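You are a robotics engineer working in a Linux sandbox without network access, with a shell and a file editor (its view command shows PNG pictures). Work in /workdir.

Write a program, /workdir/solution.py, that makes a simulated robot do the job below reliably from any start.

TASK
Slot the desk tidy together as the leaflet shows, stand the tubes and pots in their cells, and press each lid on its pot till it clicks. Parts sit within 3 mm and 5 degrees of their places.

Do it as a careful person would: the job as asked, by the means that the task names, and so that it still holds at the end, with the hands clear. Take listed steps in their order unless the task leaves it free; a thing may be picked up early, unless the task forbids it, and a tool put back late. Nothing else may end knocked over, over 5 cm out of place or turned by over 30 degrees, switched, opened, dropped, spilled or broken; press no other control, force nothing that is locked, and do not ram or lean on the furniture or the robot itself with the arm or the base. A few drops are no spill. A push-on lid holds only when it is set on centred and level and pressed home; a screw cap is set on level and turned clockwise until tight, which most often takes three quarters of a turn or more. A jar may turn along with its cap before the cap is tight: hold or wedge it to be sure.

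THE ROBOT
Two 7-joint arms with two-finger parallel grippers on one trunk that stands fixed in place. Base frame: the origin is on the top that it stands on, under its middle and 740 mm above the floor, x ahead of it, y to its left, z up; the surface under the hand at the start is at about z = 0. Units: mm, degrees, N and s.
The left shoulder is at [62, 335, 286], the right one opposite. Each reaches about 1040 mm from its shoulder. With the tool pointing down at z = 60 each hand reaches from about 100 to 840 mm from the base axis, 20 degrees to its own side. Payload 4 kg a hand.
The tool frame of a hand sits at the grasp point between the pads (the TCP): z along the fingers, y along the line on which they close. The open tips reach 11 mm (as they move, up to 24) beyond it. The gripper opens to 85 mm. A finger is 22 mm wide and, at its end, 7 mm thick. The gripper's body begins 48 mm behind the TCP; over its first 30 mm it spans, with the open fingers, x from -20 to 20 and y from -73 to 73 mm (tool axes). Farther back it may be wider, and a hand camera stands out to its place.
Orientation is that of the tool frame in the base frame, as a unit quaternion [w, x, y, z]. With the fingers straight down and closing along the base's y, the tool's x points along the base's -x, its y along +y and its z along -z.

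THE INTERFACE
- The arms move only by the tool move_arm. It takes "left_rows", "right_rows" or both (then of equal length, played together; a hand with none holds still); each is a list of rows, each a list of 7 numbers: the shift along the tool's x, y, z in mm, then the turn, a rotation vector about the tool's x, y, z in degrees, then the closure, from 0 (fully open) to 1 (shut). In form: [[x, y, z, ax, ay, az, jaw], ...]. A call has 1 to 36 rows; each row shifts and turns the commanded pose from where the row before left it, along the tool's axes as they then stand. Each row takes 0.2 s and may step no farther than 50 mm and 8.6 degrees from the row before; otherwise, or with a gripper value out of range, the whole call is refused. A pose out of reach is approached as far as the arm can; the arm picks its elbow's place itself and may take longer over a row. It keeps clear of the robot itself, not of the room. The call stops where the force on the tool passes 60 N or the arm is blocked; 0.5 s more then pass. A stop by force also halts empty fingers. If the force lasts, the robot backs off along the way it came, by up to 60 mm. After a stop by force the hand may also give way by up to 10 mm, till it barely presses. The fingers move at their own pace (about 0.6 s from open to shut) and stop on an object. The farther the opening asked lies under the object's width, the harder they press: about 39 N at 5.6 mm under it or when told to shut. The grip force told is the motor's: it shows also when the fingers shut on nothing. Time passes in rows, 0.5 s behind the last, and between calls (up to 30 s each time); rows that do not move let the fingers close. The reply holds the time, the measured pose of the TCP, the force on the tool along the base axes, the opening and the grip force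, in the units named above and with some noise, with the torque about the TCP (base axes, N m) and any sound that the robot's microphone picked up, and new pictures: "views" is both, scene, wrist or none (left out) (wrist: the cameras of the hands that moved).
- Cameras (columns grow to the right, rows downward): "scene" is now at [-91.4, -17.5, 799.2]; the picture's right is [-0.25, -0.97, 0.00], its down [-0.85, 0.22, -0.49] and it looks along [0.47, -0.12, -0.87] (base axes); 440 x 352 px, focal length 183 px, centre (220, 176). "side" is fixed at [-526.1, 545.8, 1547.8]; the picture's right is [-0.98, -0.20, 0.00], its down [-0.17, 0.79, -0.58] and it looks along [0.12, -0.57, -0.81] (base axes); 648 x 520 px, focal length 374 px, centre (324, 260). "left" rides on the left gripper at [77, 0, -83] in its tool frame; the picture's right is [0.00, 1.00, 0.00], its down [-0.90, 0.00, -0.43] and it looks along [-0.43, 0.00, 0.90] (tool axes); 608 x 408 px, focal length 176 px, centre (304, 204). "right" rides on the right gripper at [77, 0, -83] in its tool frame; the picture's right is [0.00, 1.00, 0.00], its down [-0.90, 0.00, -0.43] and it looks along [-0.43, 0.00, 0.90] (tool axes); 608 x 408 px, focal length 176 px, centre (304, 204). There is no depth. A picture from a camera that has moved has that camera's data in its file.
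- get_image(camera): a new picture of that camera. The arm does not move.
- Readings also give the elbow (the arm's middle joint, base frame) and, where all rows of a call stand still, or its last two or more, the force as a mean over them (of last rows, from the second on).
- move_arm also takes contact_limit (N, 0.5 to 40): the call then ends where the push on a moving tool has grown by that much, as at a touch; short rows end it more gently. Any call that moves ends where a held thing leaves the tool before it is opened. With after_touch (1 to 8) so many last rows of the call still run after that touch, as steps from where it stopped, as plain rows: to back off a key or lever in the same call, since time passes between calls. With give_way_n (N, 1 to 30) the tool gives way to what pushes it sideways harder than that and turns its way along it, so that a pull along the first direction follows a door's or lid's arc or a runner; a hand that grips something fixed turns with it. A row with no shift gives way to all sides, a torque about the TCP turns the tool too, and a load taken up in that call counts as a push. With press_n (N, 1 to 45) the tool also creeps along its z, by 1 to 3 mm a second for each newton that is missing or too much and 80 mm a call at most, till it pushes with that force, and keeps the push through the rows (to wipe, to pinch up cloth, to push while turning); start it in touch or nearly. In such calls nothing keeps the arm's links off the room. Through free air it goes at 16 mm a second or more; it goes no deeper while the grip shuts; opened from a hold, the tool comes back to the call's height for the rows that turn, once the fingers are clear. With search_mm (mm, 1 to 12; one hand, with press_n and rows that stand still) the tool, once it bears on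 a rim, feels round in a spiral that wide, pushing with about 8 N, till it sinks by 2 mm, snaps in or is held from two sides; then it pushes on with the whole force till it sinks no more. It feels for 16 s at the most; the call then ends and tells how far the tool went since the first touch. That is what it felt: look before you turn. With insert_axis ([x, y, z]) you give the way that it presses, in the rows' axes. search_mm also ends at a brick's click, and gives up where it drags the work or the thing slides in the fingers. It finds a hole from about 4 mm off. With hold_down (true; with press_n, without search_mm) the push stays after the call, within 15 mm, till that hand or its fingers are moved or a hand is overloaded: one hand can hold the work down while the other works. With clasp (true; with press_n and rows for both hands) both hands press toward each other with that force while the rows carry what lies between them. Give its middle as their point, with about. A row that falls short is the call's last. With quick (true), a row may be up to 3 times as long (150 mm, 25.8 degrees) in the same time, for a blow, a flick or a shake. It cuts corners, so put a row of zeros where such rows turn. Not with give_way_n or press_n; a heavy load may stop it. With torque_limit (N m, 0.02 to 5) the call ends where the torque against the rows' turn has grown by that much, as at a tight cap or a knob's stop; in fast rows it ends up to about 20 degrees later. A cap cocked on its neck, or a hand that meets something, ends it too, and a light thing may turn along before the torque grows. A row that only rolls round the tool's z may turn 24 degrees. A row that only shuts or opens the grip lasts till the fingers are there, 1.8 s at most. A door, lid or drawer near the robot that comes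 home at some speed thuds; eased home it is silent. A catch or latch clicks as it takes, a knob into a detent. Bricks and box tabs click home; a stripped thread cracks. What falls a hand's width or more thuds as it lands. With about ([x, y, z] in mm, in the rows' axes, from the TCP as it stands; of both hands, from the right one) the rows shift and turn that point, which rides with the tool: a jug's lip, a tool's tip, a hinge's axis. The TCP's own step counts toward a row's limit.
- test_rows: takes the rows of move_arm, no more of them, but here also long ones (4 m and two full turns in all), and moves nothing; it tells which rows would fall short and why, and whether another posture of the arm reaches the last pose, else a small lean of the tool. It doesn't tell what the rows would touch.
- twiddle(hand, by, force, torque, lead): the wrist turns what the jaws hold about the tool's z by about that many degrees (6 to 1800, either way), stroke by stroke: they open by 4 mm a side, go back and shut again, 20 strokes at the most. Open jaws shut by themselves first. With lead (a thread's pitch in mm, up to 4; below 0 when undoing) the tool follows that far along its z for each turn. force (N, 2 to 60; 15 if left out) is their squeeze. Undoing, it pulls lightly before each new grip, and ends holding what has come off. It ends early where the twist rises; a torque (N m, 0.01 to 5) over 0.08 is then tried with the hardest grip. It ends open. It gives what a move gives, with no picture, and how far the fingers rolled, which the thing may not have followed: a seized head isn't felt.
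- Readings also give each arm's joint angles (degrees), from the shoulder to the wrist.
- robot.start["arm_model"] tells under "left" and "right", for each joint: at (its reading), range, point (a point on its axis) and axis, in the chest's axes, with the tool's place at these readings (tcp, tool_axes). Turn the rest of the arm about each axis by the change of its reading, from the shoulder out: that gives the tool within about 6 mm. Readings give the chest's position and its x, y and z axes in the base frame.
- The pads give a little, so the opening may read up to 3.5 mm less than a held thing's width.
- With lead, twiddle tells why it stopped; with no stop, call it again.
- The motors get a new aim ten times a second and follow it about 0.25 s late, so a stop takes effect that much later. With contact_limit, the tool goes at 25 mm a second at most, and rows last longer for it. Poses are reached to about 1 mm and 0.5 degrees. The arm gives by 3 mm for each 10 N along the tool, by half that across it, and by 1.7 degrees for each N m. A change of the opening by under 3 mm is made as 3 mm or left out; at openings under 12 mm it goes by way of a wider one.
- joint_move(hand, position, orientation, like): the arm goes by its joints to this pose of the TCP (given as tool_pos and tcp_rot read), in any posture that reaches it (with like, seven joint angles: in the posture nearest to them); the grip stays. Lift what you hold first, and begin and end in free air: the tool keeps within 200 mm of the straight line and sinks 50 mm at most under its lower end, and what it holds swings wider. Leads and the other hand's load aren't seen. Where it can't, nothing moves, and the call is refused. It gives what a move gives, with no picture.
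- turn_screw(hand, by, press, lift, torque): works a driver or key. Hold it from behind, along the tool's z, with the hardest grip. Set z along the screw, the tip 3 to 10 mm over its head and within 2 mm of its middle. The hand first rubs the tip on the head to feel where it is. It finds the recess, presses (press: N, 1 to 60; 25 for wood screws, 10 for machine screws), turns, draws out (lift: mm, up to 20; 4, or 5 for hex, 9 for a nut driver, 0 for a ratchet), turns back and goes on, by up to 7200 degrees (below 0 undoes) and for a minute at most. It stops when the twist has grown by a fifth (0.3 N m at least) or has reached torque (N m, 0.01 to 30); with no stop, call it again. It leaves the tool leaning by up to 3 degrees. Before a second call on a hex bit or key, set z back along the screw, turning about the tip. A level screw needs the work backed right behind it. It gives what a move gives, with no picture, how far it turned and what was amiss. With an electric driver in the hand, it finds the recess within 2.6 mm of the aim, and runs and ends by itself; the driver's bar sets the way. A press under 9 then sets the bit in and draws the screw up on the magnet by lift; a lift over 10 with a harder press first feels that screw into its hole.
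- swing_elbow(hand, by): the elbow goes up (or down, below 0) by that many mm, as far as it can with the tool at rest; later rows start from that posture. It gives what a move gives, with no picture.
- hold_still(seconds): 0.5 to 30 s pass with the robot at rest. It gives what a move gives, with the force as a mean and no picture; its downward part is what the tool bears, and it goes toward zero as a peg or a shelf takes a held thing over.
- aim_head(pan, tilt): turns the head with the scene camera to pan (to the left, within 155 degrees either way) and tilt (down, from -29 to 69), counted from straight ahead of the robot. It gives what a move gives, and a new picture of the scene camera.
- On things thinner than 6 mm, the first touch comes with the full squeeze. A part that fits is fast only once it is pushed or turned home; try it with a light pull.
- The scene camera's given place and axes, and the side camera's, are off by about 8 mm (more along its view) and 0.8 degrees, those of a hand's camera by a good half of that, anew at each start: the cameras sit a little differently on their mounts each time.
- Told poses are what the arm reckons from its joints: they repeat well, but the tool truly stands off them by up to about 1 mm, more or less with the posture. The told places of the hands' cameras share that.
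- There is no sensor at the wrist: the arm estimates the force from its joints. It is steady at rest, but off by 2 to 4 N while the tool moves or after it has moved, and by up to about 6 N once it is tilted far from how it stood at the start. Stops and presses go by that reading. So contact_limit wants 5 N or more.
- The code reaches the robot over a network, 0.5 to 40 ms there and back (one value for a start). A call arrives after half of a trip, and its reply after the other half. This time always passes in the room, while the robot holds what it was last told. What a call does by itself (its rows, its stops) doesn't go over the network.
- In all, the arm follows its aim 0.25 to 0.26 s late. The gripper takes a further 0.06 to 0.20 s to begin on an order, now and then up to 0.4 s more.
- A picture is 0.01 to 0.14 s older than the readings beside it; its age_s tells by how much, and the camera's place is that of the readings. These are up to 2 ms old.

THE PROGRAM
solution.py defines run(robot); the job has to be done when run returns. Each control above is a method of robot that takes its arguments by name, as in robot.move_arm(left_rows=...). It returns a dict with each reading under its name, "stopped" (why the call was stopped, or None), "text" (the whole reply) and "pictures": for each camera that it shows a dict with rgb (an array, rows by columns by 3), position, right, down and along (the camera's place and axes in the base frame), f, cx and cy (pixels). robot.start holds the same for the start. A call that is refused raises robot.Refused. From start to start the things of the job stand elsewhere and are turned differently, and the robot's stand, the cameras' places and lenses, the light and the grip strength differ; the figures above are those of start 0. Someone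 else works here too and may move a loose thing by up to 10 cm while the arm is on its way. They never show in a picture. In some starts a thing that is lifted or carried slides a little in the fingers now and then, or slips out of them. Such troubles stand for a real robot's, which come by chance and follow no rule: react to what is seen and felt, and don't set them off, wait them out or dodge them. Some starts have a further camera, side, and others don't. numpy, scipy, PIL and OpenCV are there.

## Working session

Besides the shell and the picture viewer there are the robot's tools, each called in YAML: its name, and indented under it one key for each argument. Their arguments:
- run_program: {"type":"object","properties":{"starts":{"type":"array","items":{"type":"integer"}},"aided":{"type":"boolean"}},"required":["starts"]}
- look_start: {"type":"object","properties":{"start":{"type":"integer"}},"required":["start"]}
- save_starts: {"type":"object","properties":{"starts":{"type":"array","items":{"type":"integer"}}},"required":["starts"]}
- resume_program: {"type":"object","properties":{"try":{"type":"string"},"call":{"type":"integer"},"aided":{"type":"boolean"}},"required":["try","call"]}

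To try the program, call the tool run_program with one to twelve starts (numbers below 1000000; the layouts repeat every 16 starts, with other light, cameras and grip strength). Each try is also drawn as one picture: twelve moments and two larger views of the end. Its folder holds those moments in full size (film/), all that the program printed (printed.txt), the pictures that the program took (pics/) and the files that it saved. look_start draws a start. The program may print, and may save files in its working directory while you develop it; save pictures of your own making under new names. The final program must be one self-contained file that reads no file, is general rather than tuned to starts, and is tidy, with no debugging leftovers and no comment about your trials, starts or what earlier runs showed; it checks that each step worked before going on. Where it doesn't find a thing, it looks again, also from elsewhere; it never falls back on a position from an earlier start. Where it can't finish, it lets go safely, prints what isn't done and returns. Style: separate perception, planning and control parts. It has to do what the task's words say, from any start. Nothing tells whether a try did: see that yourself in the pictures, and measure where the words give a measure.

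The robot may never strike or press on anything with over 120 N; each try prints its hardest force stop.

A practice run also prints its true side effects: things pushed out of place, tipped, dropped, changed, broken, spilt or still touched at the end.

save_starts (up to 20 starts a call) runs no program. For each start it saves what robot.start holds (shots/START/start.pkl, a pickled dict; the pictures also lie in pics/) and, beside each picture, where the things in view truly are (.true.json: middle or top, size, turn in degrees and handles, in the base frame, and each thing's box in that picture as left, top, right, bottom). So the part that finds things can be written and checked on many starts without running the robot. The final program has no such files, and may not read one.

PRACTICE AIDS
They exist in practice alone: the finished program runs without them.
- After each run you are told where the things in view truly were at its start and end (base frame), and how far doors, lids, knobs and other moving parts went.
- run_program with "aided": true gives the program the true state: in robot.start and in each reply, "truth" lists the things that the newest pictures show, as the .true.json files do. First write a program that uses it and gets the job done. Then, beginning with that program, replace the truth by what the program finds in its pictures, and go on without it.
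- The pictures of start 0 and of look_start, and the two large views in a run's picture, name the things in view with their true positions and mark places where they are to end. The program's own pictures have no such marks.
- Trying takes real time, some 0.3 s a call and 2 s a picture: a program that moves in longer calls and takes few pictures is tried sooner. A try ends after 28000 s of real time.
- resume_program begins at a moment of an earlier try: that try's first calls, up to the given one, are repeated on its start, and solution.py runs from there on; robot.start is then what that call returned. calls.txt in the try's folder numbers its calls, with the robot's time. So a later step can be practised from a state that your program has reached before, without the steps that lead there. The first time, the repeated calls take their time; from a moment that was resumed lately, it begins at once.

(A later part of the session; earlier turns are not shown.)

```bash
sleep 575; wc -l /tmp/reg/out.txt; tail -1 /tmp/reg/out.txt; awk '($7>4||$9>4||$8<0.3||$6<0.3)' /tmp/reg/out.txt
```

```text
121 /tmp/reg/out.txt
17 58 150 sloping_panel_3 90 0.20 116.2 0.40 1.2
31 120 83 sloping_panel_2 5 0.42 9.1 0.42 9.1
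31 117 30 sloping_panel_1 90 0.08 43.0 0.44 0.6
31 117 62 sloping_panel_3 8 0.73 0.8 0.75 18.5
23 72 133 low_slotted_panel 0 0.12 104.3 0.16 117.3
20 63 46 sloping_panel_3 0 0.57 1.3 0.60 19.9
20 61 39 sloping_panel_2 9 0.21 17.1 0.19 12.5
20 61 61 sloping_panel_4 0 0.67 0.5 0.67 35.4
20 60 73 sloping_panel_4 90 0.18 40.0 0.65 1.0
19 62 24 sloping_panel_1 9 0.57 170.0 0.48 1.0
19 61 39 sloping_panel_2 19 0.24 27.8 0.18 15.0
19 61 79 sloping_panel_2 35 0.53 89.4 0.64 0.1
19 61 109 sloping_panel_2 49 0.24 24.2 0.16 45.7
19 60 70 sloping_panel_4 0 0.52 7.5 0.57 0.9
19 60 148 medium_slotted_panel 24 0.42 117.4 0.77 0.5
17 58 150 sloping_panel_3 90 0.20 116.2 0.40 1.2
```

```bash
cd /workdir/dev; pgrep -f a.py; ./final.sh; python3 lint.py; ./build.sh dev/rec.py dev/drops.py
```

```text
2661 solution.py
2827 solution.py
```

run_program:
  starts: [115,116,120,123,124,125,126,127]
  aided: true

```text
start 115: the program ran to its end; ended at 1182 s after 510 calls; force stops 0; side effects: tower knob tipped; tower knob was pushed out of place; picture: runs/032_start115/film.png
truly, at the start (base frame, mm): grooved base middle [228.0, -47.0, 8.0], turned 180.0 degrees; sloping panel middle [355.0, 263.0, 43.0], turned -90.0 degrees; sloping panel middle [355.0, 229.0, 43.0], turned -90.0 degrees; sloping panel middle [355.0, 195.0, 43.0], turned -90.0 degrees; sloping panel middle [355.0, 161.0, 43.0], turned -90.0 degrees; low slotted panel middle [436.0, 0.0, 23.0], turned -90.0 degrees; medium slotted panel middle [470.0, 0.0, 30.0], turned -90.0 degrees; tall slotted panel middle [504.0, 0.0, 37.0], turned -90.0 degrees; blue pen tube middle [437.0, -290.0, 56.0], turned 34.0 degrees; teal pen tube middle [333.0, -283.0, 50.0], turned 27.0 degrees;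 purple pen tube middle [567.0, -289.0, 44.0], turned 119.0 degrees; red little pot middle [197.0, -230.0, 31.0], turned 51.0 degrees; orange little pot middle [405.0, -182.0, 31.0], turned 105.0 degrees; yellow little pot middle [314.0, -198.0, 31.0], turned -47.0 degrees; red pot lid middle [370.0, 84.0, 13.0], turned -100.0 degrees; orange pot lid middle [261.0, 91.0, 13.0], turned 109.0 degrees
truly, at the end (base frame, mm): grooved base middle [228.0, -49.0, 8.0], turned 180.0 degrees; sloping panel middle [339.0, 305.0, 10.0], turned 90.0 degrees; sloping panel middle [256.0, -50.0, 44.0], turned 180.0 degrees; sloping panel middle [200.0, -50.0, 44.0], turned 180.0 degrees; sloping panel middle [144.0, -50.0, 44.0], turned 180.0 degrees; low slotted panel middle [436.0, 0.0, 23.0], turned -90.0 degrees; medium slotted panel middle [470.0, 0.0, 30.0], turned -90.0 degrees; tall slotted panel middle [504.0, 0.0, 37.0], turned -90.0 degrees; blue pen tube middle [437.0, -290.0, 56.0], turned 34.0 degrees; teal pen tube middle [333.0, -283.0, 50.0], turned 27.0 degrees; purple pen tube middle [567.0, -289.0, 44.0], turned 119.0 degrees; red little pot middle [197.0, -230.0, 31.0], turned 51.0 degrees; orange little pot middle [405.0, -182.0, 31.0], turned 105.0 degrees; yellow little pot middle [314.0, -198.0, 31.0], turned -47.0 degrees; red pot lid middle [370.0, 84.0, 13.0], turned -100.0 degrees; orange pot lid middle [261.0, 91.0, 13.0], turned 109.0 degrees
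Not finished: the sloping panel 1 could not be taken.  Not fitted: sloping panel 1, tall slotted panel, medium slotted panel, low slotted panel.
off: 56.0 1.1 1.1 1.1 295.4 247.1 208.3
time 1181.8 views 128

start 116: the program ran to its end; ended at 1329 s after 665 calls; force stops 0; side effects: none; picture: runs/032_start116/film.png
truly, at the start (base frame, mm): grooved base middle [170.0, -32.0, 8.0], turned 75.0 degrees; sloping panel middle [355.0, 263.0, 43.0], turned -90.0 degrees; sloping panel middle [355.0, 229.0, 43.0], turned -90.0 degrees; sloping panel middle [355.0, 195.0, 43.0], turned -90.0 degrees; sloping panel middle [355.0, 161.0, 43.0], turned -90.0 degrees; low slotted panel middle [436.0, 0.0, 23.0], turned -90.0 degrees; medium slotted panel middle [470.0, 0.0, 30.0], turned -90.0 degrees; tall slotted panel middle [504.0, 0.0, 37.0], turned -90.0 degrees; blue pen tube middle [572.0, -292.0, 56.0], turned 44.0 degrees; teal pen tube middle [426.0, -278.0, 50.0], turned -140.0 degrees; purple pen tube middle [469.0, -201.0, 44.0], turned 31.0 degrees; red little pot middle [362.0, -192.0, 31.0], turned -88.0 degrees; orange little pot middle [166.0, -218.0, 31.0], turned -76.0 degrees; yellow little pot middle [336.0, -301.0, 31.0], turned 115.0 degrees; red pot lid middle [159.0, 185.0, 13.0], turned -42.0 degrees; orange pot lid middle [328.0, 83.0, 13.0], turned -105.0 degrees
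truly, at the end (base frame, mm): grooved base middle [171.0, -32.0, 8.0], turned 75.0 degrees; sloping panel middle [149.0, -113.0, 44.0], turned 75.0 degrees; sloping panel middle [164.0, -59.0, 44.0], turned 75.0 degrees; sloping panel middle [178.0, -5.0, 44.0], turned 75.0 degrees; sloping panel middle [193.0, 49.0, 44.0], turned 75.0 degrees; low slotted panel middle [225.0, -46.0, 32.0], turned 75.0 degrees; medium slotted panel middle [171.0, -32.0, 39.0], turned 75.0 degrees; tall slotted panel middle [117.0, -17.0, 46.0], turned 75.0 degrees; blue pen tube middle [572.0, -292.0, 56.0], turned 44.0 degrees; teal pen tube middle [426.0, -278.0, 50.0], turned -140.0 degrees; purple pen tube middle [469.0, -201.0, 44.0], turned 31.0 degrees; red little pot middle [362.0, -192.0, 31.0], turned -88.0 degrees; orange little pot middle [166.0, -218.0, 31.0], turned -76.0 degrees; yellow little pot middle [336.0, -301.0, 31.0], turned 115.0 degrees; red pot lid middle [159.0, 185.0, 13.0], turned -42.0 degrees; orange pot lid middle [328.0, 83.0, 13.0], turned -105.0 degrees
off: 0.6 0.6 0.6 0.6 0.5 0.0 0.5
time 1328.8 views 173

start 120: the program ran to its end; ended at 1410 s after 667 calls; force stops 0; side effects: none; picture: runs/032_start120/film.png
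truly, at the start (base frame, mm): grooved base middle [202.0, 18.0, 8.0], turned 117.0 degrees; sloping panel middle [355.0, 263.0, 43.0], turned -90.0 degrees; sloping panel middle [355.0, 229.0, 43.0], turned -90.0 degrees; sloping panel middle [355.0, 195.0, 43.0], turned -90.0 degrees; sloping panel middle [355.0, 161.0, 43.0], turned -90.0 degrees; low slotted panel middle [436.0, 0.0, 23.0], turned -90.0 degrees; medium slotted panel middle [470.0, 0.0, 30.0], turned -90.0 degrees; tall slotted panel middle [504.0, 0.0, 37.0], turned -90.0 degrees; blue pen tube middle [513.0, -268.0, 56.0], turned -125.0 degrees; teal pen tube middle [496.0, -161.0, 50.0], turned 161.0 degrees; purple pen tube middle [376.0, -147.0, 44.0], turned -110.0 degrees; red little pot middle [375.0, 86.0, 31.0], turned -72.0 degrees; orange little pot middle [296.0, -193.0, 31.0], turned -15.0 degrees; yellow little pot middle [336.0, -293.0, 31.0], turned 27.0 degrees; red pot lid middle [175.0, 219.0, 13.0], turned -20.0 degrees; orange pot lid middle [420.0, 308.0, 13.0], turned -66.0 degrees
truly, at the end (base frame, mm): grooved base middle [204.0, 19.0, 8.0], turned 118.0 degrees; sloping panel middle [244.0, -54.0, 44.0], turned 118.0 degrees; sloping panel middle [217.0, -5.0, 44.0], turned 118.0 degrees; sloping panel middle [191.0, 44.0, 44.0], turned 118.0 degrees; sloping panel middle [164.0, 93.0, 44.0], turned 118.0 degrees; low slotted panel middle [253.0, 46.0, 32.0], turned 119.0 degrees; medium slotted panel middle [204.0, 20.0, 39.0], turned -62.0 degrees; tall slotted panel middle [155.0, -7.0, 46.0], turned 118.0 degrees; blue pen tube middle [513.0, -268.0, 56.0], turned -125.0 degrees; teal pen tube middle [496.0, -161.0, 50.0], turned 161.0 degrees; purple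 pen tube middle [376.0, -147.0, 44.0], turned -110.0 degrees; red little pot middle [373.0, 81.0, 31.0], turned -69.0 degrees; orange little pot middle [296.0, -193.0, 31.0], turned -15.0 degrees; yellow little pot middle [336.0, -293.0, 31.0], turned 27.0 degrees; red pot lid middle [175.0, 219.0, 13.0], turned -20.0 degrees; orange pot lid middle [420.0, 308.0, 13.0], turned -66.0 degrees
off: 1.4 0.9 0.6 0.8 0.5 1.0 0.8
time 1409.8 views 168

start 123: the program ran to its end; ended at 1558 s after 655 calls; force stops 0; side effects: none; picture: runs/032_start123/film.png
truly, at the start (base frame, mm): grooved base middle [310.0, -54.0, 8.0], turned -86.0 degrees; sloping panel middle [355.0, 213.0, 43.0], turned -90.0 degrees; sloping panel middle [355.0, 179.0, 43.0], turned -90.0 degrees; sloping panel middle [355.0, 145.0, 43.0], turned -90.0 degrees; sloping panel middle [355.0, 111.0, 43.0], turned -90.0 degrees; low slotted panel middle [436.0, -50.0, 23.0], turned -90.0 degrees; medium slotted panel middle [470.0, -50.0, 30.0], turned -90.0 degrees; tall slotted panel middle [504.0, -50.0, 37.0], turned -90.0 degrees; blue pen tube middle [574.0, -342.0, 56.0], turned -114.0 degrees; teal pen tube middle [470.0, -226.0, 50.0], turned -97.0 degrees; purple pen tube middle [375.0, -238.0, 44.0], turned -7.0 degrees; red little pot middle [168.0, -248.0, 31.0], turned 24.0 degrees; orange little pot middle [164.0, -167.0, 31.0], turned 118.0 degrees; yellow little pot middle [495.0, -314.0, 31.0], turned -78.0 degrees; red pot lid middle [124.0, 59.0, 13.0], turned -70.0 degrees; orange pot lid middle [478.0, 91.0, 13.0], turned -90.0 degrees
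truly, at the end (base frame, mm): grooved base middle [307.0, -55.0, 8.0], turned -87.0 degrees; sloping panel middle [302.0, 30.0, 44.0], turned -87.0 degrees; sloping panel middle [308.0, -83.0, 44.0], turned -86.0 degrees; sloping panel middle [304.0, -27.0, 44.0], turned -86.0 degrees; sloping panel middle [312.0, -139.0, 44.0], turned -87.0 degrees; low slotted panel middle [436.0, -50.0, 23.0], turned -90.0 degrees; medium slotted panel middle [470.0, -50.0, 30.0], turned -90.0 degrees; tall slotted panel middle [528.0, -48.0, 15.0], turned -90.0 degrees; blue pen tube middle [574.0, -342.0, 56.0], turned -114.0 degrees; teal pen tube middle [470.0, -226.0, 50.0], turned -97.0 degrees; purple pen tube middle [375.0, -238.0, 44.0], turned -7.0 degrees; red little pot middle [168.0, -248.0, 31.0], turned 24.0 degrees; orange little pot middle [164.0, -167.0, 31.0], turned 118.0 degrees; yellow little pot middle [495.0, -314.0, 31.0], turned -78.0 degrees; red pot lid middle [124.0, 59.0, 13.0], turned -70.0 degrees; orange pot lid middle [478.0, 91.0, 13.0], turned -90.0 degrees
Not finished: the tall slotted panel could not be taken.  Not fitted: tall slotted panel, medium slotted panel, low slotted panel.
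off: 1.4 1.6 0.7 0.8 168.0/102deg 163.3 185.3
time 1558.0 views 168

start 124: the program ran to its end; ended at 1732 s after 811 calls; force stops 0; side effects: none; picture: runs/032_start124/film.png
truly, at the start (base frame, mm): grooved base middle [313.0, -84.0, 8.0], turned -89.0 degrees; sloping panel middle [355.0, 163.0, 43.0], turned -90.0 degrees; sloping panel middle [355.0, 129.0, 43.0], turned -90.0 degrees; sloping panel middle [355.0, 95.0, 43.0], turned -90.0 degrees; sloping panel middle [355.0, 61.0, 43.0], turned -90.0 degrees; low slotted panel middle [436.0, -100.0, 23.0], turned -90.0 degrees; medium slotted panel middle [470.0, -100.0, 30.0], turned -90.0 degrees; tall slotted panel middle [504.0, -100.0, 37.0], turned -90.0 degrees; blue pen tube middle [525.0, -405.0, 56.0], turned -66.0 degrees; teal pen tube middle [425.0, -320.0, 50.0], turned -115.0 degrees; purple pen tube middle [375.0, -231.0, 44.0], turned 68.0 degrees; red little pot middle [154.0, -196.0, 31.0], turned 124.0 degrees; orange little pot middle [243.0, -246.0, 31.0], turned 39.0 degrees; yellow little pot middle [180.0, -395.0, 31.0], turned -66.0 degrees; red pot lid middle [107.0, -86.0, 13.0], turned -58.0 degrees; orange pot lid middle [611.0, 173.0, 13.0], turned 156.0 degrees
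truly, at the end (base frame, mm): grooved base middle [318.0, -80.0, 8.0], turned -88.0 degrees; sloping panel middle [317.0, -51.0, 44.0], turned -88.0 degrees; sloping panel middle [315.0, 5.0, 44.0], turned -88.0 degrees; sloping panel middle [321.0, -163.0, 44.0], turned -88.0 degrees; sloping panel middle [319.0, -107.0, 44.0], turned -88.0 degrees; low slotted panel middle [262.0, -82.0, 32.0], turned -88.0 degrees; medium slotted panel middle [318.0, -80.0, 39.0], turned -88.0 degrees; tall slotted panel middle [374.0, -78.0, 46.0], turned -88.0 degrees; blue pen tube middle [525.0, -405.0, 56.0], turned -66.0 degrees; teal pen tube middle [425.0, -320.0, 50.0], turned -115.0 degrees; purple pen tube middle [375.0, -231.0, 44.0], turned 68.0 degrees; red little pot middle [154.0, -196.0, 31.0], turned 124.0 degrees; orange little pot middle [243.0, -246.0, 31.0], turned 39.0 degrees; yellow little pot middle [180.0, -395.0, 31.0], turned -66.0 degrees; red pot lid middle [107.0, -86.0, 13.0], turned -58.0 degrees; orange pot lid middle [611.0, 173.0, 13.0], turned 156.0 degrees
off: 1.2/2deg 1.1/2deg 1.1/2deg 1.1/2deg 0.1 0.0 0.1
time 1732.1 views 203

start 125: the program ran to its end; ended at 1605 s after 751 calls; force stops 0; side effects: none; picture: runs/032_start125/film.png
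truly, at the start (base frame, mm): grooved base middle [283.0, 15.0, 8.0], turned -90.0 degrees; sloping panel middle [355.0, 263.0, 43.0], turned -90.0 degrees; sloping panel middle [355.0, 229.0, 43.0], turned -90.0 degrees; sloping panel middle [355.0, 195.0, 43.0], turned -90.0 degrees; sloping panel middle [355.0, 161.0, 43.0], turned -90.0 degrees; low slotted panel middle [436.0, 0.0, 23.0], turned -90.0 degrees; medium slotted panel middle [470.0, 0.0, 30.0], turned -90.0 degrees; tall slotted panel middle [504.0, 0.0, 37.0], turned -90.0 degrees; blue pen tube middle [471.0, -197.0, 56.0], turned -111.0 degrees; teal pen tube middle [244.0, -133.0, 50.0], turned -137.0 degrees; purple pen tube middle [375.0, -231.0, 44.0], turned 90.0 degrees; red little pot middle [527.0, -282.0, 31.0], turned 36.0 degrees; orange little pot middle [147.0, 87.0, 31.0], turned 47.0 degrees; yellow little pot middle [107.0, -113.0, 31.0], turned -146.0 degrees; red pot lid middle [165.0, 176.0, 13.0], turned -65.0 degrees; orange pot lid middle [490.0, 222.0, 13.0], turned 177.0 degrees
truly, at the end (base frame, mm): grooved base middle [283.0, 14.0, 8.0], turned -90.0 degrees; sloping panel middle [282.0, 98.0, 44.0], turned -90.0 degrees; sloping panel middle [282.0, 42.0, 44.0], turned -90.0 degrees; sloping panel middle [282.0, -14.0, 44.0], turned -90.0 degrees; sloping panel middle [282.0, -70.0, 44.0], turned -90.0 degrees; low slotted panel middle [226.0, 14.0, 32.0], turned -90.0 degrees; medium slotted panel middle [282.0, 15.0, 39.0], turned -90.0 degrees; tall slotted panel middle [338.0, 14.0, 46.0], turned -90.0 degrees; blue pen tube middle [471.0, -197.0, 56.0], turned -111.0 degrees; teal pen tube middle [244.0, -133.0, 50.0], turned -137.0 degrees; purple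 pen tube middle [375.0, -231.0, 44.0], turned 90.0 degrees; red little pot middle [527.0, -282.0, 31.0], turned 36.0 degrees; orange little pot middle [147.0, 87.0, 31.0], turned 47.0 degrees; yellow little pot middle [107.0, -113.0, 31.0], turned -146.0 degrees; red pot lid middle [165.0, 176.0, 13.0], turned -65.0 degrees; orange pot lid middle [490.0, 222.0, 13.0], turned 177.0 degrees
off: 1.1 1.1 1.1 1.1 1.0 1.4 1.0
time 1604.6 views 195

start 126: the program ran to its end; ended at 1317 s after 550 calls; force stops 0; side effects: none; picture: runs/032_start126/film.png
truly, at the start (base frame, mm): grooved base middle [309.0, -80.0, 8.0], turned -87.0 degrees; sloping panel middle [355.0, 163.0, 43.0], turned -90.0 degrees; sloping panel middle [355.0, 129.0, 43.0], turned -90.0 degrees; sloping panel middle [355.0, 95.0, 43.0], turned -90.0 degrees; sloping panel middle [355.0, 61.0, 43.0], turned -90.0 degrees; low slotted panel middle [436.0, -100.0, 23.0], turned -90.0 degrees; medium slotted panel middle [470.0, -100.0, 30.0], turned -90.0 degrees; tall slotted panel middle [504.0, -100.0, 37.0], turned -90.0 degrees; blue pen tube middle [305.0, -238.0, 56.0], turned -35.0 degrees; teal pen tube middle [450.0, -419.0, 50.0], turned -161.0 degrees; purple pen tube middle [449.0, -302.0, 44.0], turned -118.0 degrees; red little pot middle [259.0, -322.0, 31.0], turned -110.0 degrees; orange little pot middle [146.0, -148.0, 31.0], turned 96.0 degrees; yellow little pot middle [358.0, -367.0, 31.0], turned 124.0 degrees; red pot lid middle [167.0, 74.0, 13.0], turned 160.0 degrees; orange pot lid middle [483.0, 56.0, 13.0], turned 19.0 degrees
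truly, at the end (base frame, mm): grooved base middle [310.0, -81.0, 8.0], turned -88.0 degrees; sloping panel middle [307.0, 3.0, 44.0], turned -88.0 degrees; sloping panel middle [310.0, -53.0, 44.0], turned -88.0 degrees; sloping panel middle [311.0, -109.0, 44.0], turned -88.0 degrees; sloping panel middle [314.0, -165.0, 44.0], turned -88.0 degrees; low slotted panel middle [436.0, -100.0, 23.0], turned -90.0 degrees; medium slotted panel middle [470.0, -100.0, 30.0], turned -90.0 degrees; tall slotted panel middle [531.0, -100.0, 20.0], turned -90.0 degrees; blue pen tube middle [305.0, -238.0, 56.0], turned -35.0 degrees; teal pen tube middle [450.0, -419.0, 50.0], turned -161.0 degrees; purple pen tube middle [449.0, -302.0, 44.0], turned -118.0 degrees; red little pot middle [259.0, -322.0, 31.0], turned -110.0 degrees; orange little pot middle [146.0, -148.0, 31.0], turned 96.0 degrees; yellow little pot middle [358.0, -367.0, 31.0], turned 124.0 degrees; red pot lid middle [167.0, 74.0, 13.0], turned 160.0 degrees; orange pot lid middle [483.0, 56.0, 13.0], turned 19.0 degrees
Not finished: the tall slotted panel could not be taken.  Not fitted: tall slotted panel, medium slotted panel, low slotted panel.
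off: 0.5 1.1 0.5 1.2 168.4/85deg 161.4 183.0
time 1317.4 views 146

start 127: the program ran to its end; ended at 1358 s after 608 calls; force stops 0; side effects: none; picture: runs/032_start127/film.png
truly, at the start (base frame, mm): grooved base middle [299.0, -38.0, 8.0], turned -88.0 degrees; sloping panel middle [355.0, 213.0, 43.0], turned -90.0 degrees; sloping panel middle [355.0, 179.0, 43.0], turned -90.0 degrees; sloping panel middle [355.0, 145.0, 43.0], turned -90.0 degrees; sloping panel middle [355.0, 111.0, 43.0], turned -90.0 degrees; low slotted panel middle [436.0, -50.0, 23.0], turned -90.0 degrees; medium slotted panel middle [470.0, -50.0, 30.0], turned -90.0 degrees; tall slotted panel middle [504.0, -50.0, 37.0], turned -90.0 degrees; blue pen tube middle [433.0, -235.0, 56.0], turned -96.0 degrees; teal pen tube middle [439.0, -364.0, 50.0], turned -179.0 degrees; purple pen tube middle [163.0, -24.0, 44.0], turned -173.0 degrees; red little pot middle [236.0, -233.0, 31.0], turned -99.0 degrees; orange little pot middle [308.0, -199.0, 31.0], turned -32.0 degrees; yellow little pot middle [574.0, -318.0, 31.0], turned -42.0 degrees; red pot lid middle [146.0, 187.0, 13.0], turned 56.0 degrees; orange pot lid middle [481.0, 92.0, 13.0], turned -6.0 degrees
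truly, at the end (base frame, mm): grooved base middle [301.0, -39.0, 8.0], turned -89.0 degrees; sloping panel middle [299.0, 50.0, 43.0], turned -89.0 degrees; sloping panel middle [303.0, -119.0, 46.0], turned -89.0 degrees; sloping panel middle [302.0, -63.0, 43.0], turned -89.0 degrees; sloping panel middle [301.0, -7.0, 43.0], turned -89.0 degrees; low slotted panel middle [438.0, -50.0, 23.0], turned -90.0 degrees; medium slotted panel middle [470.0, -50.0, 30.0], turned -90.0 degrees; tall slotted panel middle [357.0, -31.0, 61.0], turned -89.0 degrees; blue pen tube middle [433.0, -235.0, 56.0], turned -96.0 degrees; teal pen tube middle [439.0, -364.0, 50.0], turned -179.0 degrees; purple pen tube middle [163.0, -24.0, 44.0], turned -173.0 degrees; red little pot middle [236.0, -233.0, 31.0], turned -99.0 degrees; orange little pot middle [308.0, -199.0, 31.0], turned -32.0 degrees; yellow little pot middle [574.0, -318.0, 31.0], turned -42.0 degrees; red pot lid middle [146.0, 187.0, 13.0], turned 56.0 degrees; orange pot lid middle [481.0, 92.0, 13.0], turned -6.0 degrees
Not finished: the tall slotted panel was not found.  Not fitted: tall slotted panel, medium slotted panel, low slotted panel.
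off: 5.1/8deg 4.1/8deg 4.1/7deg 4.7/7deg 16.6/9deg 169.6 193.5/8deg
time 1358.0 views 166
```

```bash
cd /workdir/runs; f(){ grep -v 'swing\|  track\|calibrated\|found\|confirm\|  grip\|DROPPED\|File\|~~\|^    ' 032_start$1/log.txt | cut -c1-150; }; echo 115; f 115 | grep -A30 'v2[0-9] EVENT' | head -8; f 115 | tail -32; echo 123; f 123 | grep -A40 'PART tall'; echo 126; f 126 | grep -A28 'PART tall'
```

```text
115
142 v24 EVENT drop sloping panel 1 3 [355.5 263.4 208.1]
168 v29   searched sloping panel 1 0.85 [354.9 264.3  21.9] 106 err[-0.1  0.  -0.4] tilt105
168 v29 PINCH sloping panel 1 None
168 v29 PART sloping panel 2 left 13 [ 0.   0.  46.3] 0 0.0 0.0
206 v32 EVENT drop sloping panel 2 2 [355.2 230.6 208.2]
234 v37   searched sloping panel 2 0.49 [354.  229.3   6. ] 0 err[0.  0.  0.5] tilt0
234 v37 PART sloping panel 2 left 13 [ 0.   0.  46.3] 0 0.0 0.0
279 v43   seated [-0.1  1.5 -0.1] 0.2 [256.7 -49.9  53.5] F[-2.3  2.3  8.8] op4.0  held err[ 0.7 -1.4  0.6] tilt0
699 v92 DRAG left push 112 [441.3 305.3  39.3] [-55.   -1.8  -0. ]
740 v92   dragged [385.7 303.8  39.1] F[-1.  -0.9 -0.7] op0.0 
767 v97   searched sloping panel 1 0.81 [336.2 271.5  24.1] 113 err[-0.1  0.2 -0.9] tilt113
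767 v97 PINCH sloping panel 1 left 52 [356.1 298.5  23.8] lean12 w62.2 to45
798 v97   pinching [355.1 303.3  44.6] F[ 0.2 -0.8  2.7] op73.7 TOUCH off [-1.   4.8 20.8]
798 v97   missed [355.1 303.3  44.6] F[ 0.2 -0.8  2.7] op73.7 TOUCH
831 v102   searched sloping panel 1 0.81 [335.7 270.2  24.4] 114 err[ 0.2 -0.1 -0.5] tilt113
831 v102 PINCH sloping panel 1 left 54 [338.6 296.5  24.2] lean13 w57.9 to45
831 v102 DRAG left pull 124 [339.  296.4  39.2] [ 0. 25.  0.]
871 v102   dragged [339.1 321.5  32.7] F[ 0.6 -1.8  0.6] op0.0 
895 v107   searched sloping panel 1 0.84 [335.5 268.2  19.2] 105 err[ 0.3 -0.  -0.2] tilt106
895 v107 PINCH sloping panel 1 left 59 [339.  295.8  25.1] lean8 w58.4 to45
895 v107 DRAG left pull 123 [339.  295.5  38.1] [ 0. 25.  0.]
933 v107   dragged [338.2 321.4  33.1] F[-0.5 -1.7 -1.3] op0.0 
960 v112   searched sloping panel 1 0.81 [335.  268.6  20.2] 106 err[-0.2  0.4 -0.3] tilt106
960 v112 PINCH sloping panel 1 left 50 [338.6 296.1  25.5] lean8 w58.3 to45
994 v112   pinching [338.9 296.2  29.1] F[-1.2 -1.4  5.4] op71.3 TOUCH off [0.3 0.1 3.6]
995 v112   pinched [339.  295.2  32.6] F[ 0.8 -6.8 12.6] op50.8  off [ 0.4 -0.9  7.1]
995 v112   missed [339.  295.2  32.6] F[ 0.8 -6.8 12.6] op50.8 
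1032 v117   searched sloping panel 1 0.90 [335.6 270.9  19. ] 105 err[ 0.2 -0.7 -0.1] tilt105
1032 v117 PINCH sloping panel 1 left 62 [338.8 298.6  25.3] lean7 w58.4 to45
1032 v117 DRAG left pull 126 [338.7 298.3  38.2] [ 0. 25.  0.]
1070 v117   dragged [338.8 322.8  30. ] F[ 1.7 -3.4  2.6] op0.0 
1099 v122   searched sloping panel 1 0.81 [335.3 271.2  19.1] 105 err[ 0.4  0.4 -0.2] tilt105
1099 v122 PINCH sloping panel 1 left 68 [338.6 298.8  25. ] lean8 w58.4 to45
1099 v122 DRAG left pull 123 [363.8 298.7  38. ] [12.5 21.7  0. ]
1135 v122   dragged [376.1 321.5  34.3] F[-1.6 -2.8 -0.2] op0.0 
1161 v127   searched sloping panel 1 0.81 [335.6 270.6  19.2] 105 err[-0.1 -0.6 -0.7] tilt105
1161 v127 TROUBLE Traceback (most recent call last):
<run_path>.Baffled: the sloping panel 1 could not be taken

1182 v127 END
123
938 v115 PART tall slotted panel right 8 [ 0.   0.  52.3] 0 0.0 0.0
961 v118 EVENT drop tall slotted panel 3 [502.8 -50.8 214.4]
986 v123   neighbour medium slotted panel s0.91 n108 fl108 [2.  0.  0.2] 5 err[-0.6  0.5 -0. ] tilt0
986 v123   searched tall slotted panel 0.88 [499.8 -50.9  15.4] 70 err[-0.5 -0.7  1. ] tilt70
1012 v124   inspect sloping panel 1 s0.94 n16 fl16 [0.1 0. ] TRUE[-1.1 -0.5  0.5] tilt0
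1014 v125   inspect sloping panel 2 s0.76 n13 fl13 [0.1 0. ] TRUE[-0.1 -1.5  0.5] tilt0
1016 v126   inspect sloping panel 3 s0.82 n14 fl14 [4.2 0. ] TRUE[ 0.  -0.5  0.5] tilt0
1018 v127   inspect sloping panel 4 s0.88 n15 fl15 [0.1 0. ] TRUE[0.1 0.6 0.5] tilt0
1018 v127 PINCH tall slotted panel None
1018 v127 DRAG right pull 46 [528.2 -50.7  52.3] [-22.5  39.    0. ]
1059 v127   dragged [505.3 -11.4  44.3] F[ 0.1 -2.5  4.7] op0.0 
1085 v132   neighbour medium slotted panel s1.00 n112 fl112 [-3.7  0.   0.1] 0 err[1.2 0.5 0. ] tilt0
1085 v132   neighbour orange pot lid s0.83 n229 fl0 [-2.3 -0.9  0. ] 0 err[1.2 0.5 0. ] tilt0
1085 v132   searched tall slotted panel 0.88 [499.9 -50.5  15.5] 72 err[-0.4  0.4  0.9] tilt71
1085 v132 PINCH tall slotted panel None
1085 v132 DRAG right pull 26 [528.7 -50.4  51.5] [-25.   0.   0.]
1124 v132   dragged [503.6 -50.6  43.7] F[1.9 0.4 2.9] op0.0 
1152 v137   searched tall slotted panel 0.83 [499.7 -50.4  15.7] 72 err[0.2 0.3 0.7] tilt72
1152 v137 PINCH tall slotted panel None
1152 v137 DRAG right pull 26 [528.6 -50.3  51.2] [-25.   0.   0.]
1191 v137   dragged [503.2 -50.7  43.6] F[-0.1 -0.3  1.2] op0.0 
1217 v142   neighbour low slotted panel s0.99 n117 fl117 [ 2.8 -0.   0.1] 5 err[-0.1  0.5 -0. ] tilt0
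1217 v142   searched tall slotted panel 0.86 [499.7 -50.3  15.7] 72 err[0.5 0.2 0.6] tilt72
1217 v142 PINCH tall slotted panel None
1217 v142 DRAG right pull 26 [528.6 -50.2  51.5] [-25.   0.   0.]
1254 v142   dragged [503.2 -50.3  43.7] F[ 1.6 -1.4  2.8] op0.0 
1281 v147   neighbour low slotted panel s0.99 n118 fl118 [-2.7  0.   0.1] 0 err[1.3 0.5 0. ] tilt0
1281 v147   searched tall slotted panel 0.85 [499.6 -50.3  15.9] 74 err[ 0.4 -0.2  0.7] tilt74
1281 v147 PINCH tall slotted panel None
1281 v147 DRAG right pull 25 [528.9 -50.2  50.6] [-25.   0.   0.]
1319 v147   dragged [504.5 -50.5  43.8] F[ 1.2 -0.1  3.4] op0.0 
1347 v152   neighbour low slotted panel s1.00 n118 fl118 [ 5.2 -0.   0.5] 9 err[-1.3  0.5 -0.1] tilt0
1347 v152   searched tall slotted panel 0.84 [499.6 -50.2  16. ] 76 err[0.1 0.1 1.4] tilt76
1347 v152 PINCH tall slotted panel None
1347 v152 DRAG right pull 27 [529.1 -50.1  50. ] [-25.   0.   0.]
1383 v152   dragged [507.  -49.4  43.5] F[ 2.4 -0.1  5. ] op0.0 
1411 v157   neighbour low slotted panel s0.99 n117 fl117 [-5.3  0.   0.3] 0 err[1.4 0.5 0. ] tilt0
1411 v157   searched tall slotted panel 0.89 [499.1 -50.2  17.7] 88 err[-0.4  0.1  1. ] tilt88
1411 v157 PINCH tall slotted panel None
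1411 v157 DRAG right pull 30 [530.  -50.1  44.9] [-25.   0.   0.]
1449 v157   dragged [508.2 -49.9  43.5] F[ 3.6 -1.5  5.7] op0.0 
126
684 v93 PART tall slotted panel right 9 [ 0.   0.  52.3] 0 0.0 0.0
707 v96 EVENT drop tall slotted panel 2 [ 504.3 -100.4  215.3]
732 v101   neighbour low slotted panel s0.98 n116 fl116 [2.6 0.  0.2] 5 err[-0.9  0.7 -0.1] tilt0
732 v101   searched tall slotted panel 0.89 [ 500.6 -101.5   15.5] 67 err[ 0.3 -0.5  0. ] tilt68
762 v102   inspect sloping panel 1 s0.82 n14 fl14 [-4.1  0. ] TRUE[-0.1 -0.1  0.5] tilt0
764 v103   inspect sloping panel 2 s0.76 n13 fl13 [-0.1  0. ] TRUE[0.  1.  0.5] tilt0
766 v104   inspect sloping panel 3 s0.88 n15 fl15 [4.2 0. ] TRUE[0.  0.  0.5] tilt0
768 v105   inspect sloping panel 4 s0.76 n13 fl13 [-0.2  0. ] TRUE[0.1 1.1 0.5] tilt0
768 v105 PINCH tall slotted panel None
768 v105 DRAG right pull 39 [ 528.3 -101.5   53.9] [-21.7  12.5   0. ]
810 v105   dragged [507.1 -88.5  45.7] F[ 0.4 -1.3  1. ] op0.0 
838 v110   neighbour low slotted panel s0.98 n116 fl116 [-2.5  0.  -0. ] 0 err[ 0.3  0.7 -0. ] tilt0
838 v110   searched tall slotted panel 0.91 [ 500.9 -101.3   15. ] 67 err[-0.  -1.3  0.5] tilt68
838 v110 PINCH tall slotted panel None
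838 v110 DRAG right pull 44 [ 528.8 -101.3   53. ] [-22.5  39.    0. ]
877 v110   dragged [506.5 -63.3  45.5] F[-1.  -4.2  5.3] op0.0 
903 v115   neighbour low slotted panel s1.00 n107 fl107 [ 2.5 -0.   0.2] 5 err[-0.9  0.7 -0.1] tilt0
903 v115   neighbour medium slotted panel s0.97 n107 fl107 [ 3.5 -0.   0.3] 5 err[-1.3  0.8 -0.1] tilt0
903 v115   searched tall slotted panel 0.91 [ 500.7 -101.    15. ] 68 err[-0.1 -1.   0.6] tilt69
903 v115 PINCH tall slotted panel None
903 v115 DRAG right pull 43 [ 528.6 -101.    53. ] [-22.5  39.    0. ]
943 v115   dragged [506.3 -62.3  45. ] F[ 2.2 -2.5  4.8] op0.0 
968 v120   neighbour low slotted panel s0.99 n106 fl106 [-2.7 -0.   0. ] 0 err[ 0.5  0.7 -0. ] tilt0
968 v120   neighbour medium slotted panel s0.95 n105 fl105 [-3.7  0.   0. ] 0 err[ 0.4  0.8 -0. ] tilt0
968 v120   searched tall slotted panel 0.93 [ 500.7 -100.6   15.7] 72 err[ 0.3  0.6 -0.3] tilt73
968 v120 PINCH tall slotted panel None
968 v120 DRAG right pull 28 [ 529.6 -100.6   51.6] [-25.   0.   0.]
1005 v120   dragged [ 504.5 -100.4   44.7] F[ 0.6 -1.8  1.8] op0.0 
1032 v125   neighbour low slotted panel s0.98 n116 fl116 [ 2.8 -0.   0.2] 5 err[-1.   0.7 -0.1] tilt0
```

```bash
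cd /workdir/runs; f(){ grep -v 'swing\|  track\|calibrated\|found\|confirm\|  grip\|DROPPED\|File\|~~\|^    ' 032_start$1/log.txt | cut -c1-170; }; f 127 | grep -B6 -A40 'PART tall' | head -70
```

```text
941 v119   inspect sloping panel 2 s0.82 n14 fl14 [0.1 0. ] TRUE[0.  0.5 0.5] tilt0
944 v120   inspect sloping panel 1 s0.82 n14 fl14 [0.9 0. ] TRUE[-0.  -0.5  0.5] tilt0
947 v121   inspect sloping panel 2 s0.88 n15 fl15 [0.2 0. ] TRUE[0.  0.5 0.5] tilt0
949 v122   inspect sloping panel 3 s0.82 n14 fl14 [ 2.2 -0. ] TRUE[ 4.   0.4 -0.5] tilt7
957 v122   straightened [301.2 -67.1  53.1] F[ 0.3  1.7 -0.9] op4.0  6.6001825080548215
964 v123   inspect sloping panel 4 s0.82 n14 fl14 [ 0. -0.] TRUE[0.  0.5 3.5] tilt3
964 v123 PART tall slotted panel right 9 [ 0.   0.  52.3] 0 0.0 0.0
988 v126 EVENT drop tall slotted panel 8 [357.8 -39.6 214.6]
1018 v131   neighbour low slotted panel s0.92 n107 fl107 [-5.  -0.   0.2] 9 err[0.2 0.3 0.1] tilt8
1018 v131   neighbour medium slotted panel s0.92 n83 fl83 [4.4 0.  0.3] 5 err[-2.3  0.3 -0.1] tilt0
1018 v131   searched tall slotted panel 0.07 [543.4 -37.3   8.7] 3 err[-185.6   14.2   22.7] tilt9
1064 v136   neighbour low slotted panel s0.93 n108 fl108 [-0.3 -0.   0. ] 9 err[0.5 0.3 0.1] tilt8
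1064 v136   neighbour medium slotted panel s0.92 n108 fl108 [-0.4 -0.  -0. ] 5 err[-1.9  0.3 -0.1] tilt0
1064 v136   searched tall slotted panel 0.06 [562.3  -9.2  65.3] 163 err[195.5 -22.9  31.6] tilt9
1112 v141   searched tall slotted panel 0.12 [356.9 -42.4  28.9] 12 err[-1.4  4.6  2.7] tilt9
1166 v146   searched tall slotted panel 0.21 [447.9 262.7   3.3] 90 err[  57.7  -90.7 -324.7] tilt9
1208 v151   searched tall slotted panel 0.12 [343.8 453.2  11.7] 98 err[  51.6 -483.5  -56.2] tilt9
1256 v156   neighbour red pot lid s0.63 n177 fl0 [-1.6  1.2  0. ] 0 err[-0.9  0.8  0. ] tilt0
1256 v156   searched tall slotted panel 0.09 [334.8 281.2  62.9] 160 err[-293.    21.9   77.1] tilt9
1299 v161   searched tall slotted panel 0.06 [ 346.6 -418.6   22.8] 46 err[-298.     6.6 -281.8] tilt9
1342 v165   searched tall slotted panel 0.10 [ 344.8 -476.2   44.5] 110 err[169.9   8.3 380.9] tilt9
1342 v165 TROUBLE Traceback (most recent call last):
<run_path>.Dropped: [357.8 -39.6 214.6]

During handling of the above exception, another exception occurred:

Traceback (most recent call last):

1358 v165 END
```

```bash
cd /workdir; ls; ls dev dev/src; wc -l dev/src/*; cat dev/build.sh dev/final.sh; ls runs | tail -20
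```

```text
dev
dump.py
pics
runs
shots
solution.py
start0
dev:
a.py
b.py
build.sh
cal0.py
dd.py
drops.py
dv.py
e.py
e1.py
e2.py
e3.py
e4.py
e5.py
e6.py
e7.py
e8.py
e9.py
ed.py
fallback_016.py
final.sh
g1.py
g2.py
g3.py
lg.sh
lint.py
log.txt
mk_survey.py
mont.py
pr.sh
rec.py
resume.py
short.py
sm.sh
src
src_pre_tidy
sv.py
sy.py
t.py
t2.py
t3.py
tplan.py
vt.py
xlib.py

dev/src:
00_head.py
05_robot.py
10_kit.py
20_view.py
22_search.py
25_base.py
26_parts.py
27_fallen.py
28_held.py
35_plan.py
40_arm.py
50_job.py
   155 dev/src/00_head.py
    29 dev/src/05_robot.py
   201 dev/src/10_kit.py
   248 dev/src/20_view.py
    56 dev/src/22_search.py
   123 dev/src/25_base.py
   115 dev/src/26_parts.py
   292 dev/src/27_fallen.py
    61 dev/src/28_held.py
   510 dev/src/35_plan.py
   176 dev/src/40_arm.py
   730 dev/src/50_job.py
  2696 total
#!/bin/bash
cd /workdir; cat dev/src/*.py "$@" > solution.py; python3 -c "import ast;ast.parse(open('solution.py').read())" && wc -l solution.py
#!/bin/bash
cd /workdir; cat dev/src/*.py | grep -v '^ *note(' > solution.py; python3 -c "import ast;ast.parse(open('solution.py').read())" && wc -l solution.py; python3 -m pyflakes solution.py 2>/dev/null
029_start103
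029_start110
029_start113
030_start110
031_start115
031_start116
031_start117
031_start118
031_start119
031_start120
031_start121
031_start122
032_start115
032_start116
032_start120
032_start123
032_start124
032_start125
032_start126
032_start127
```

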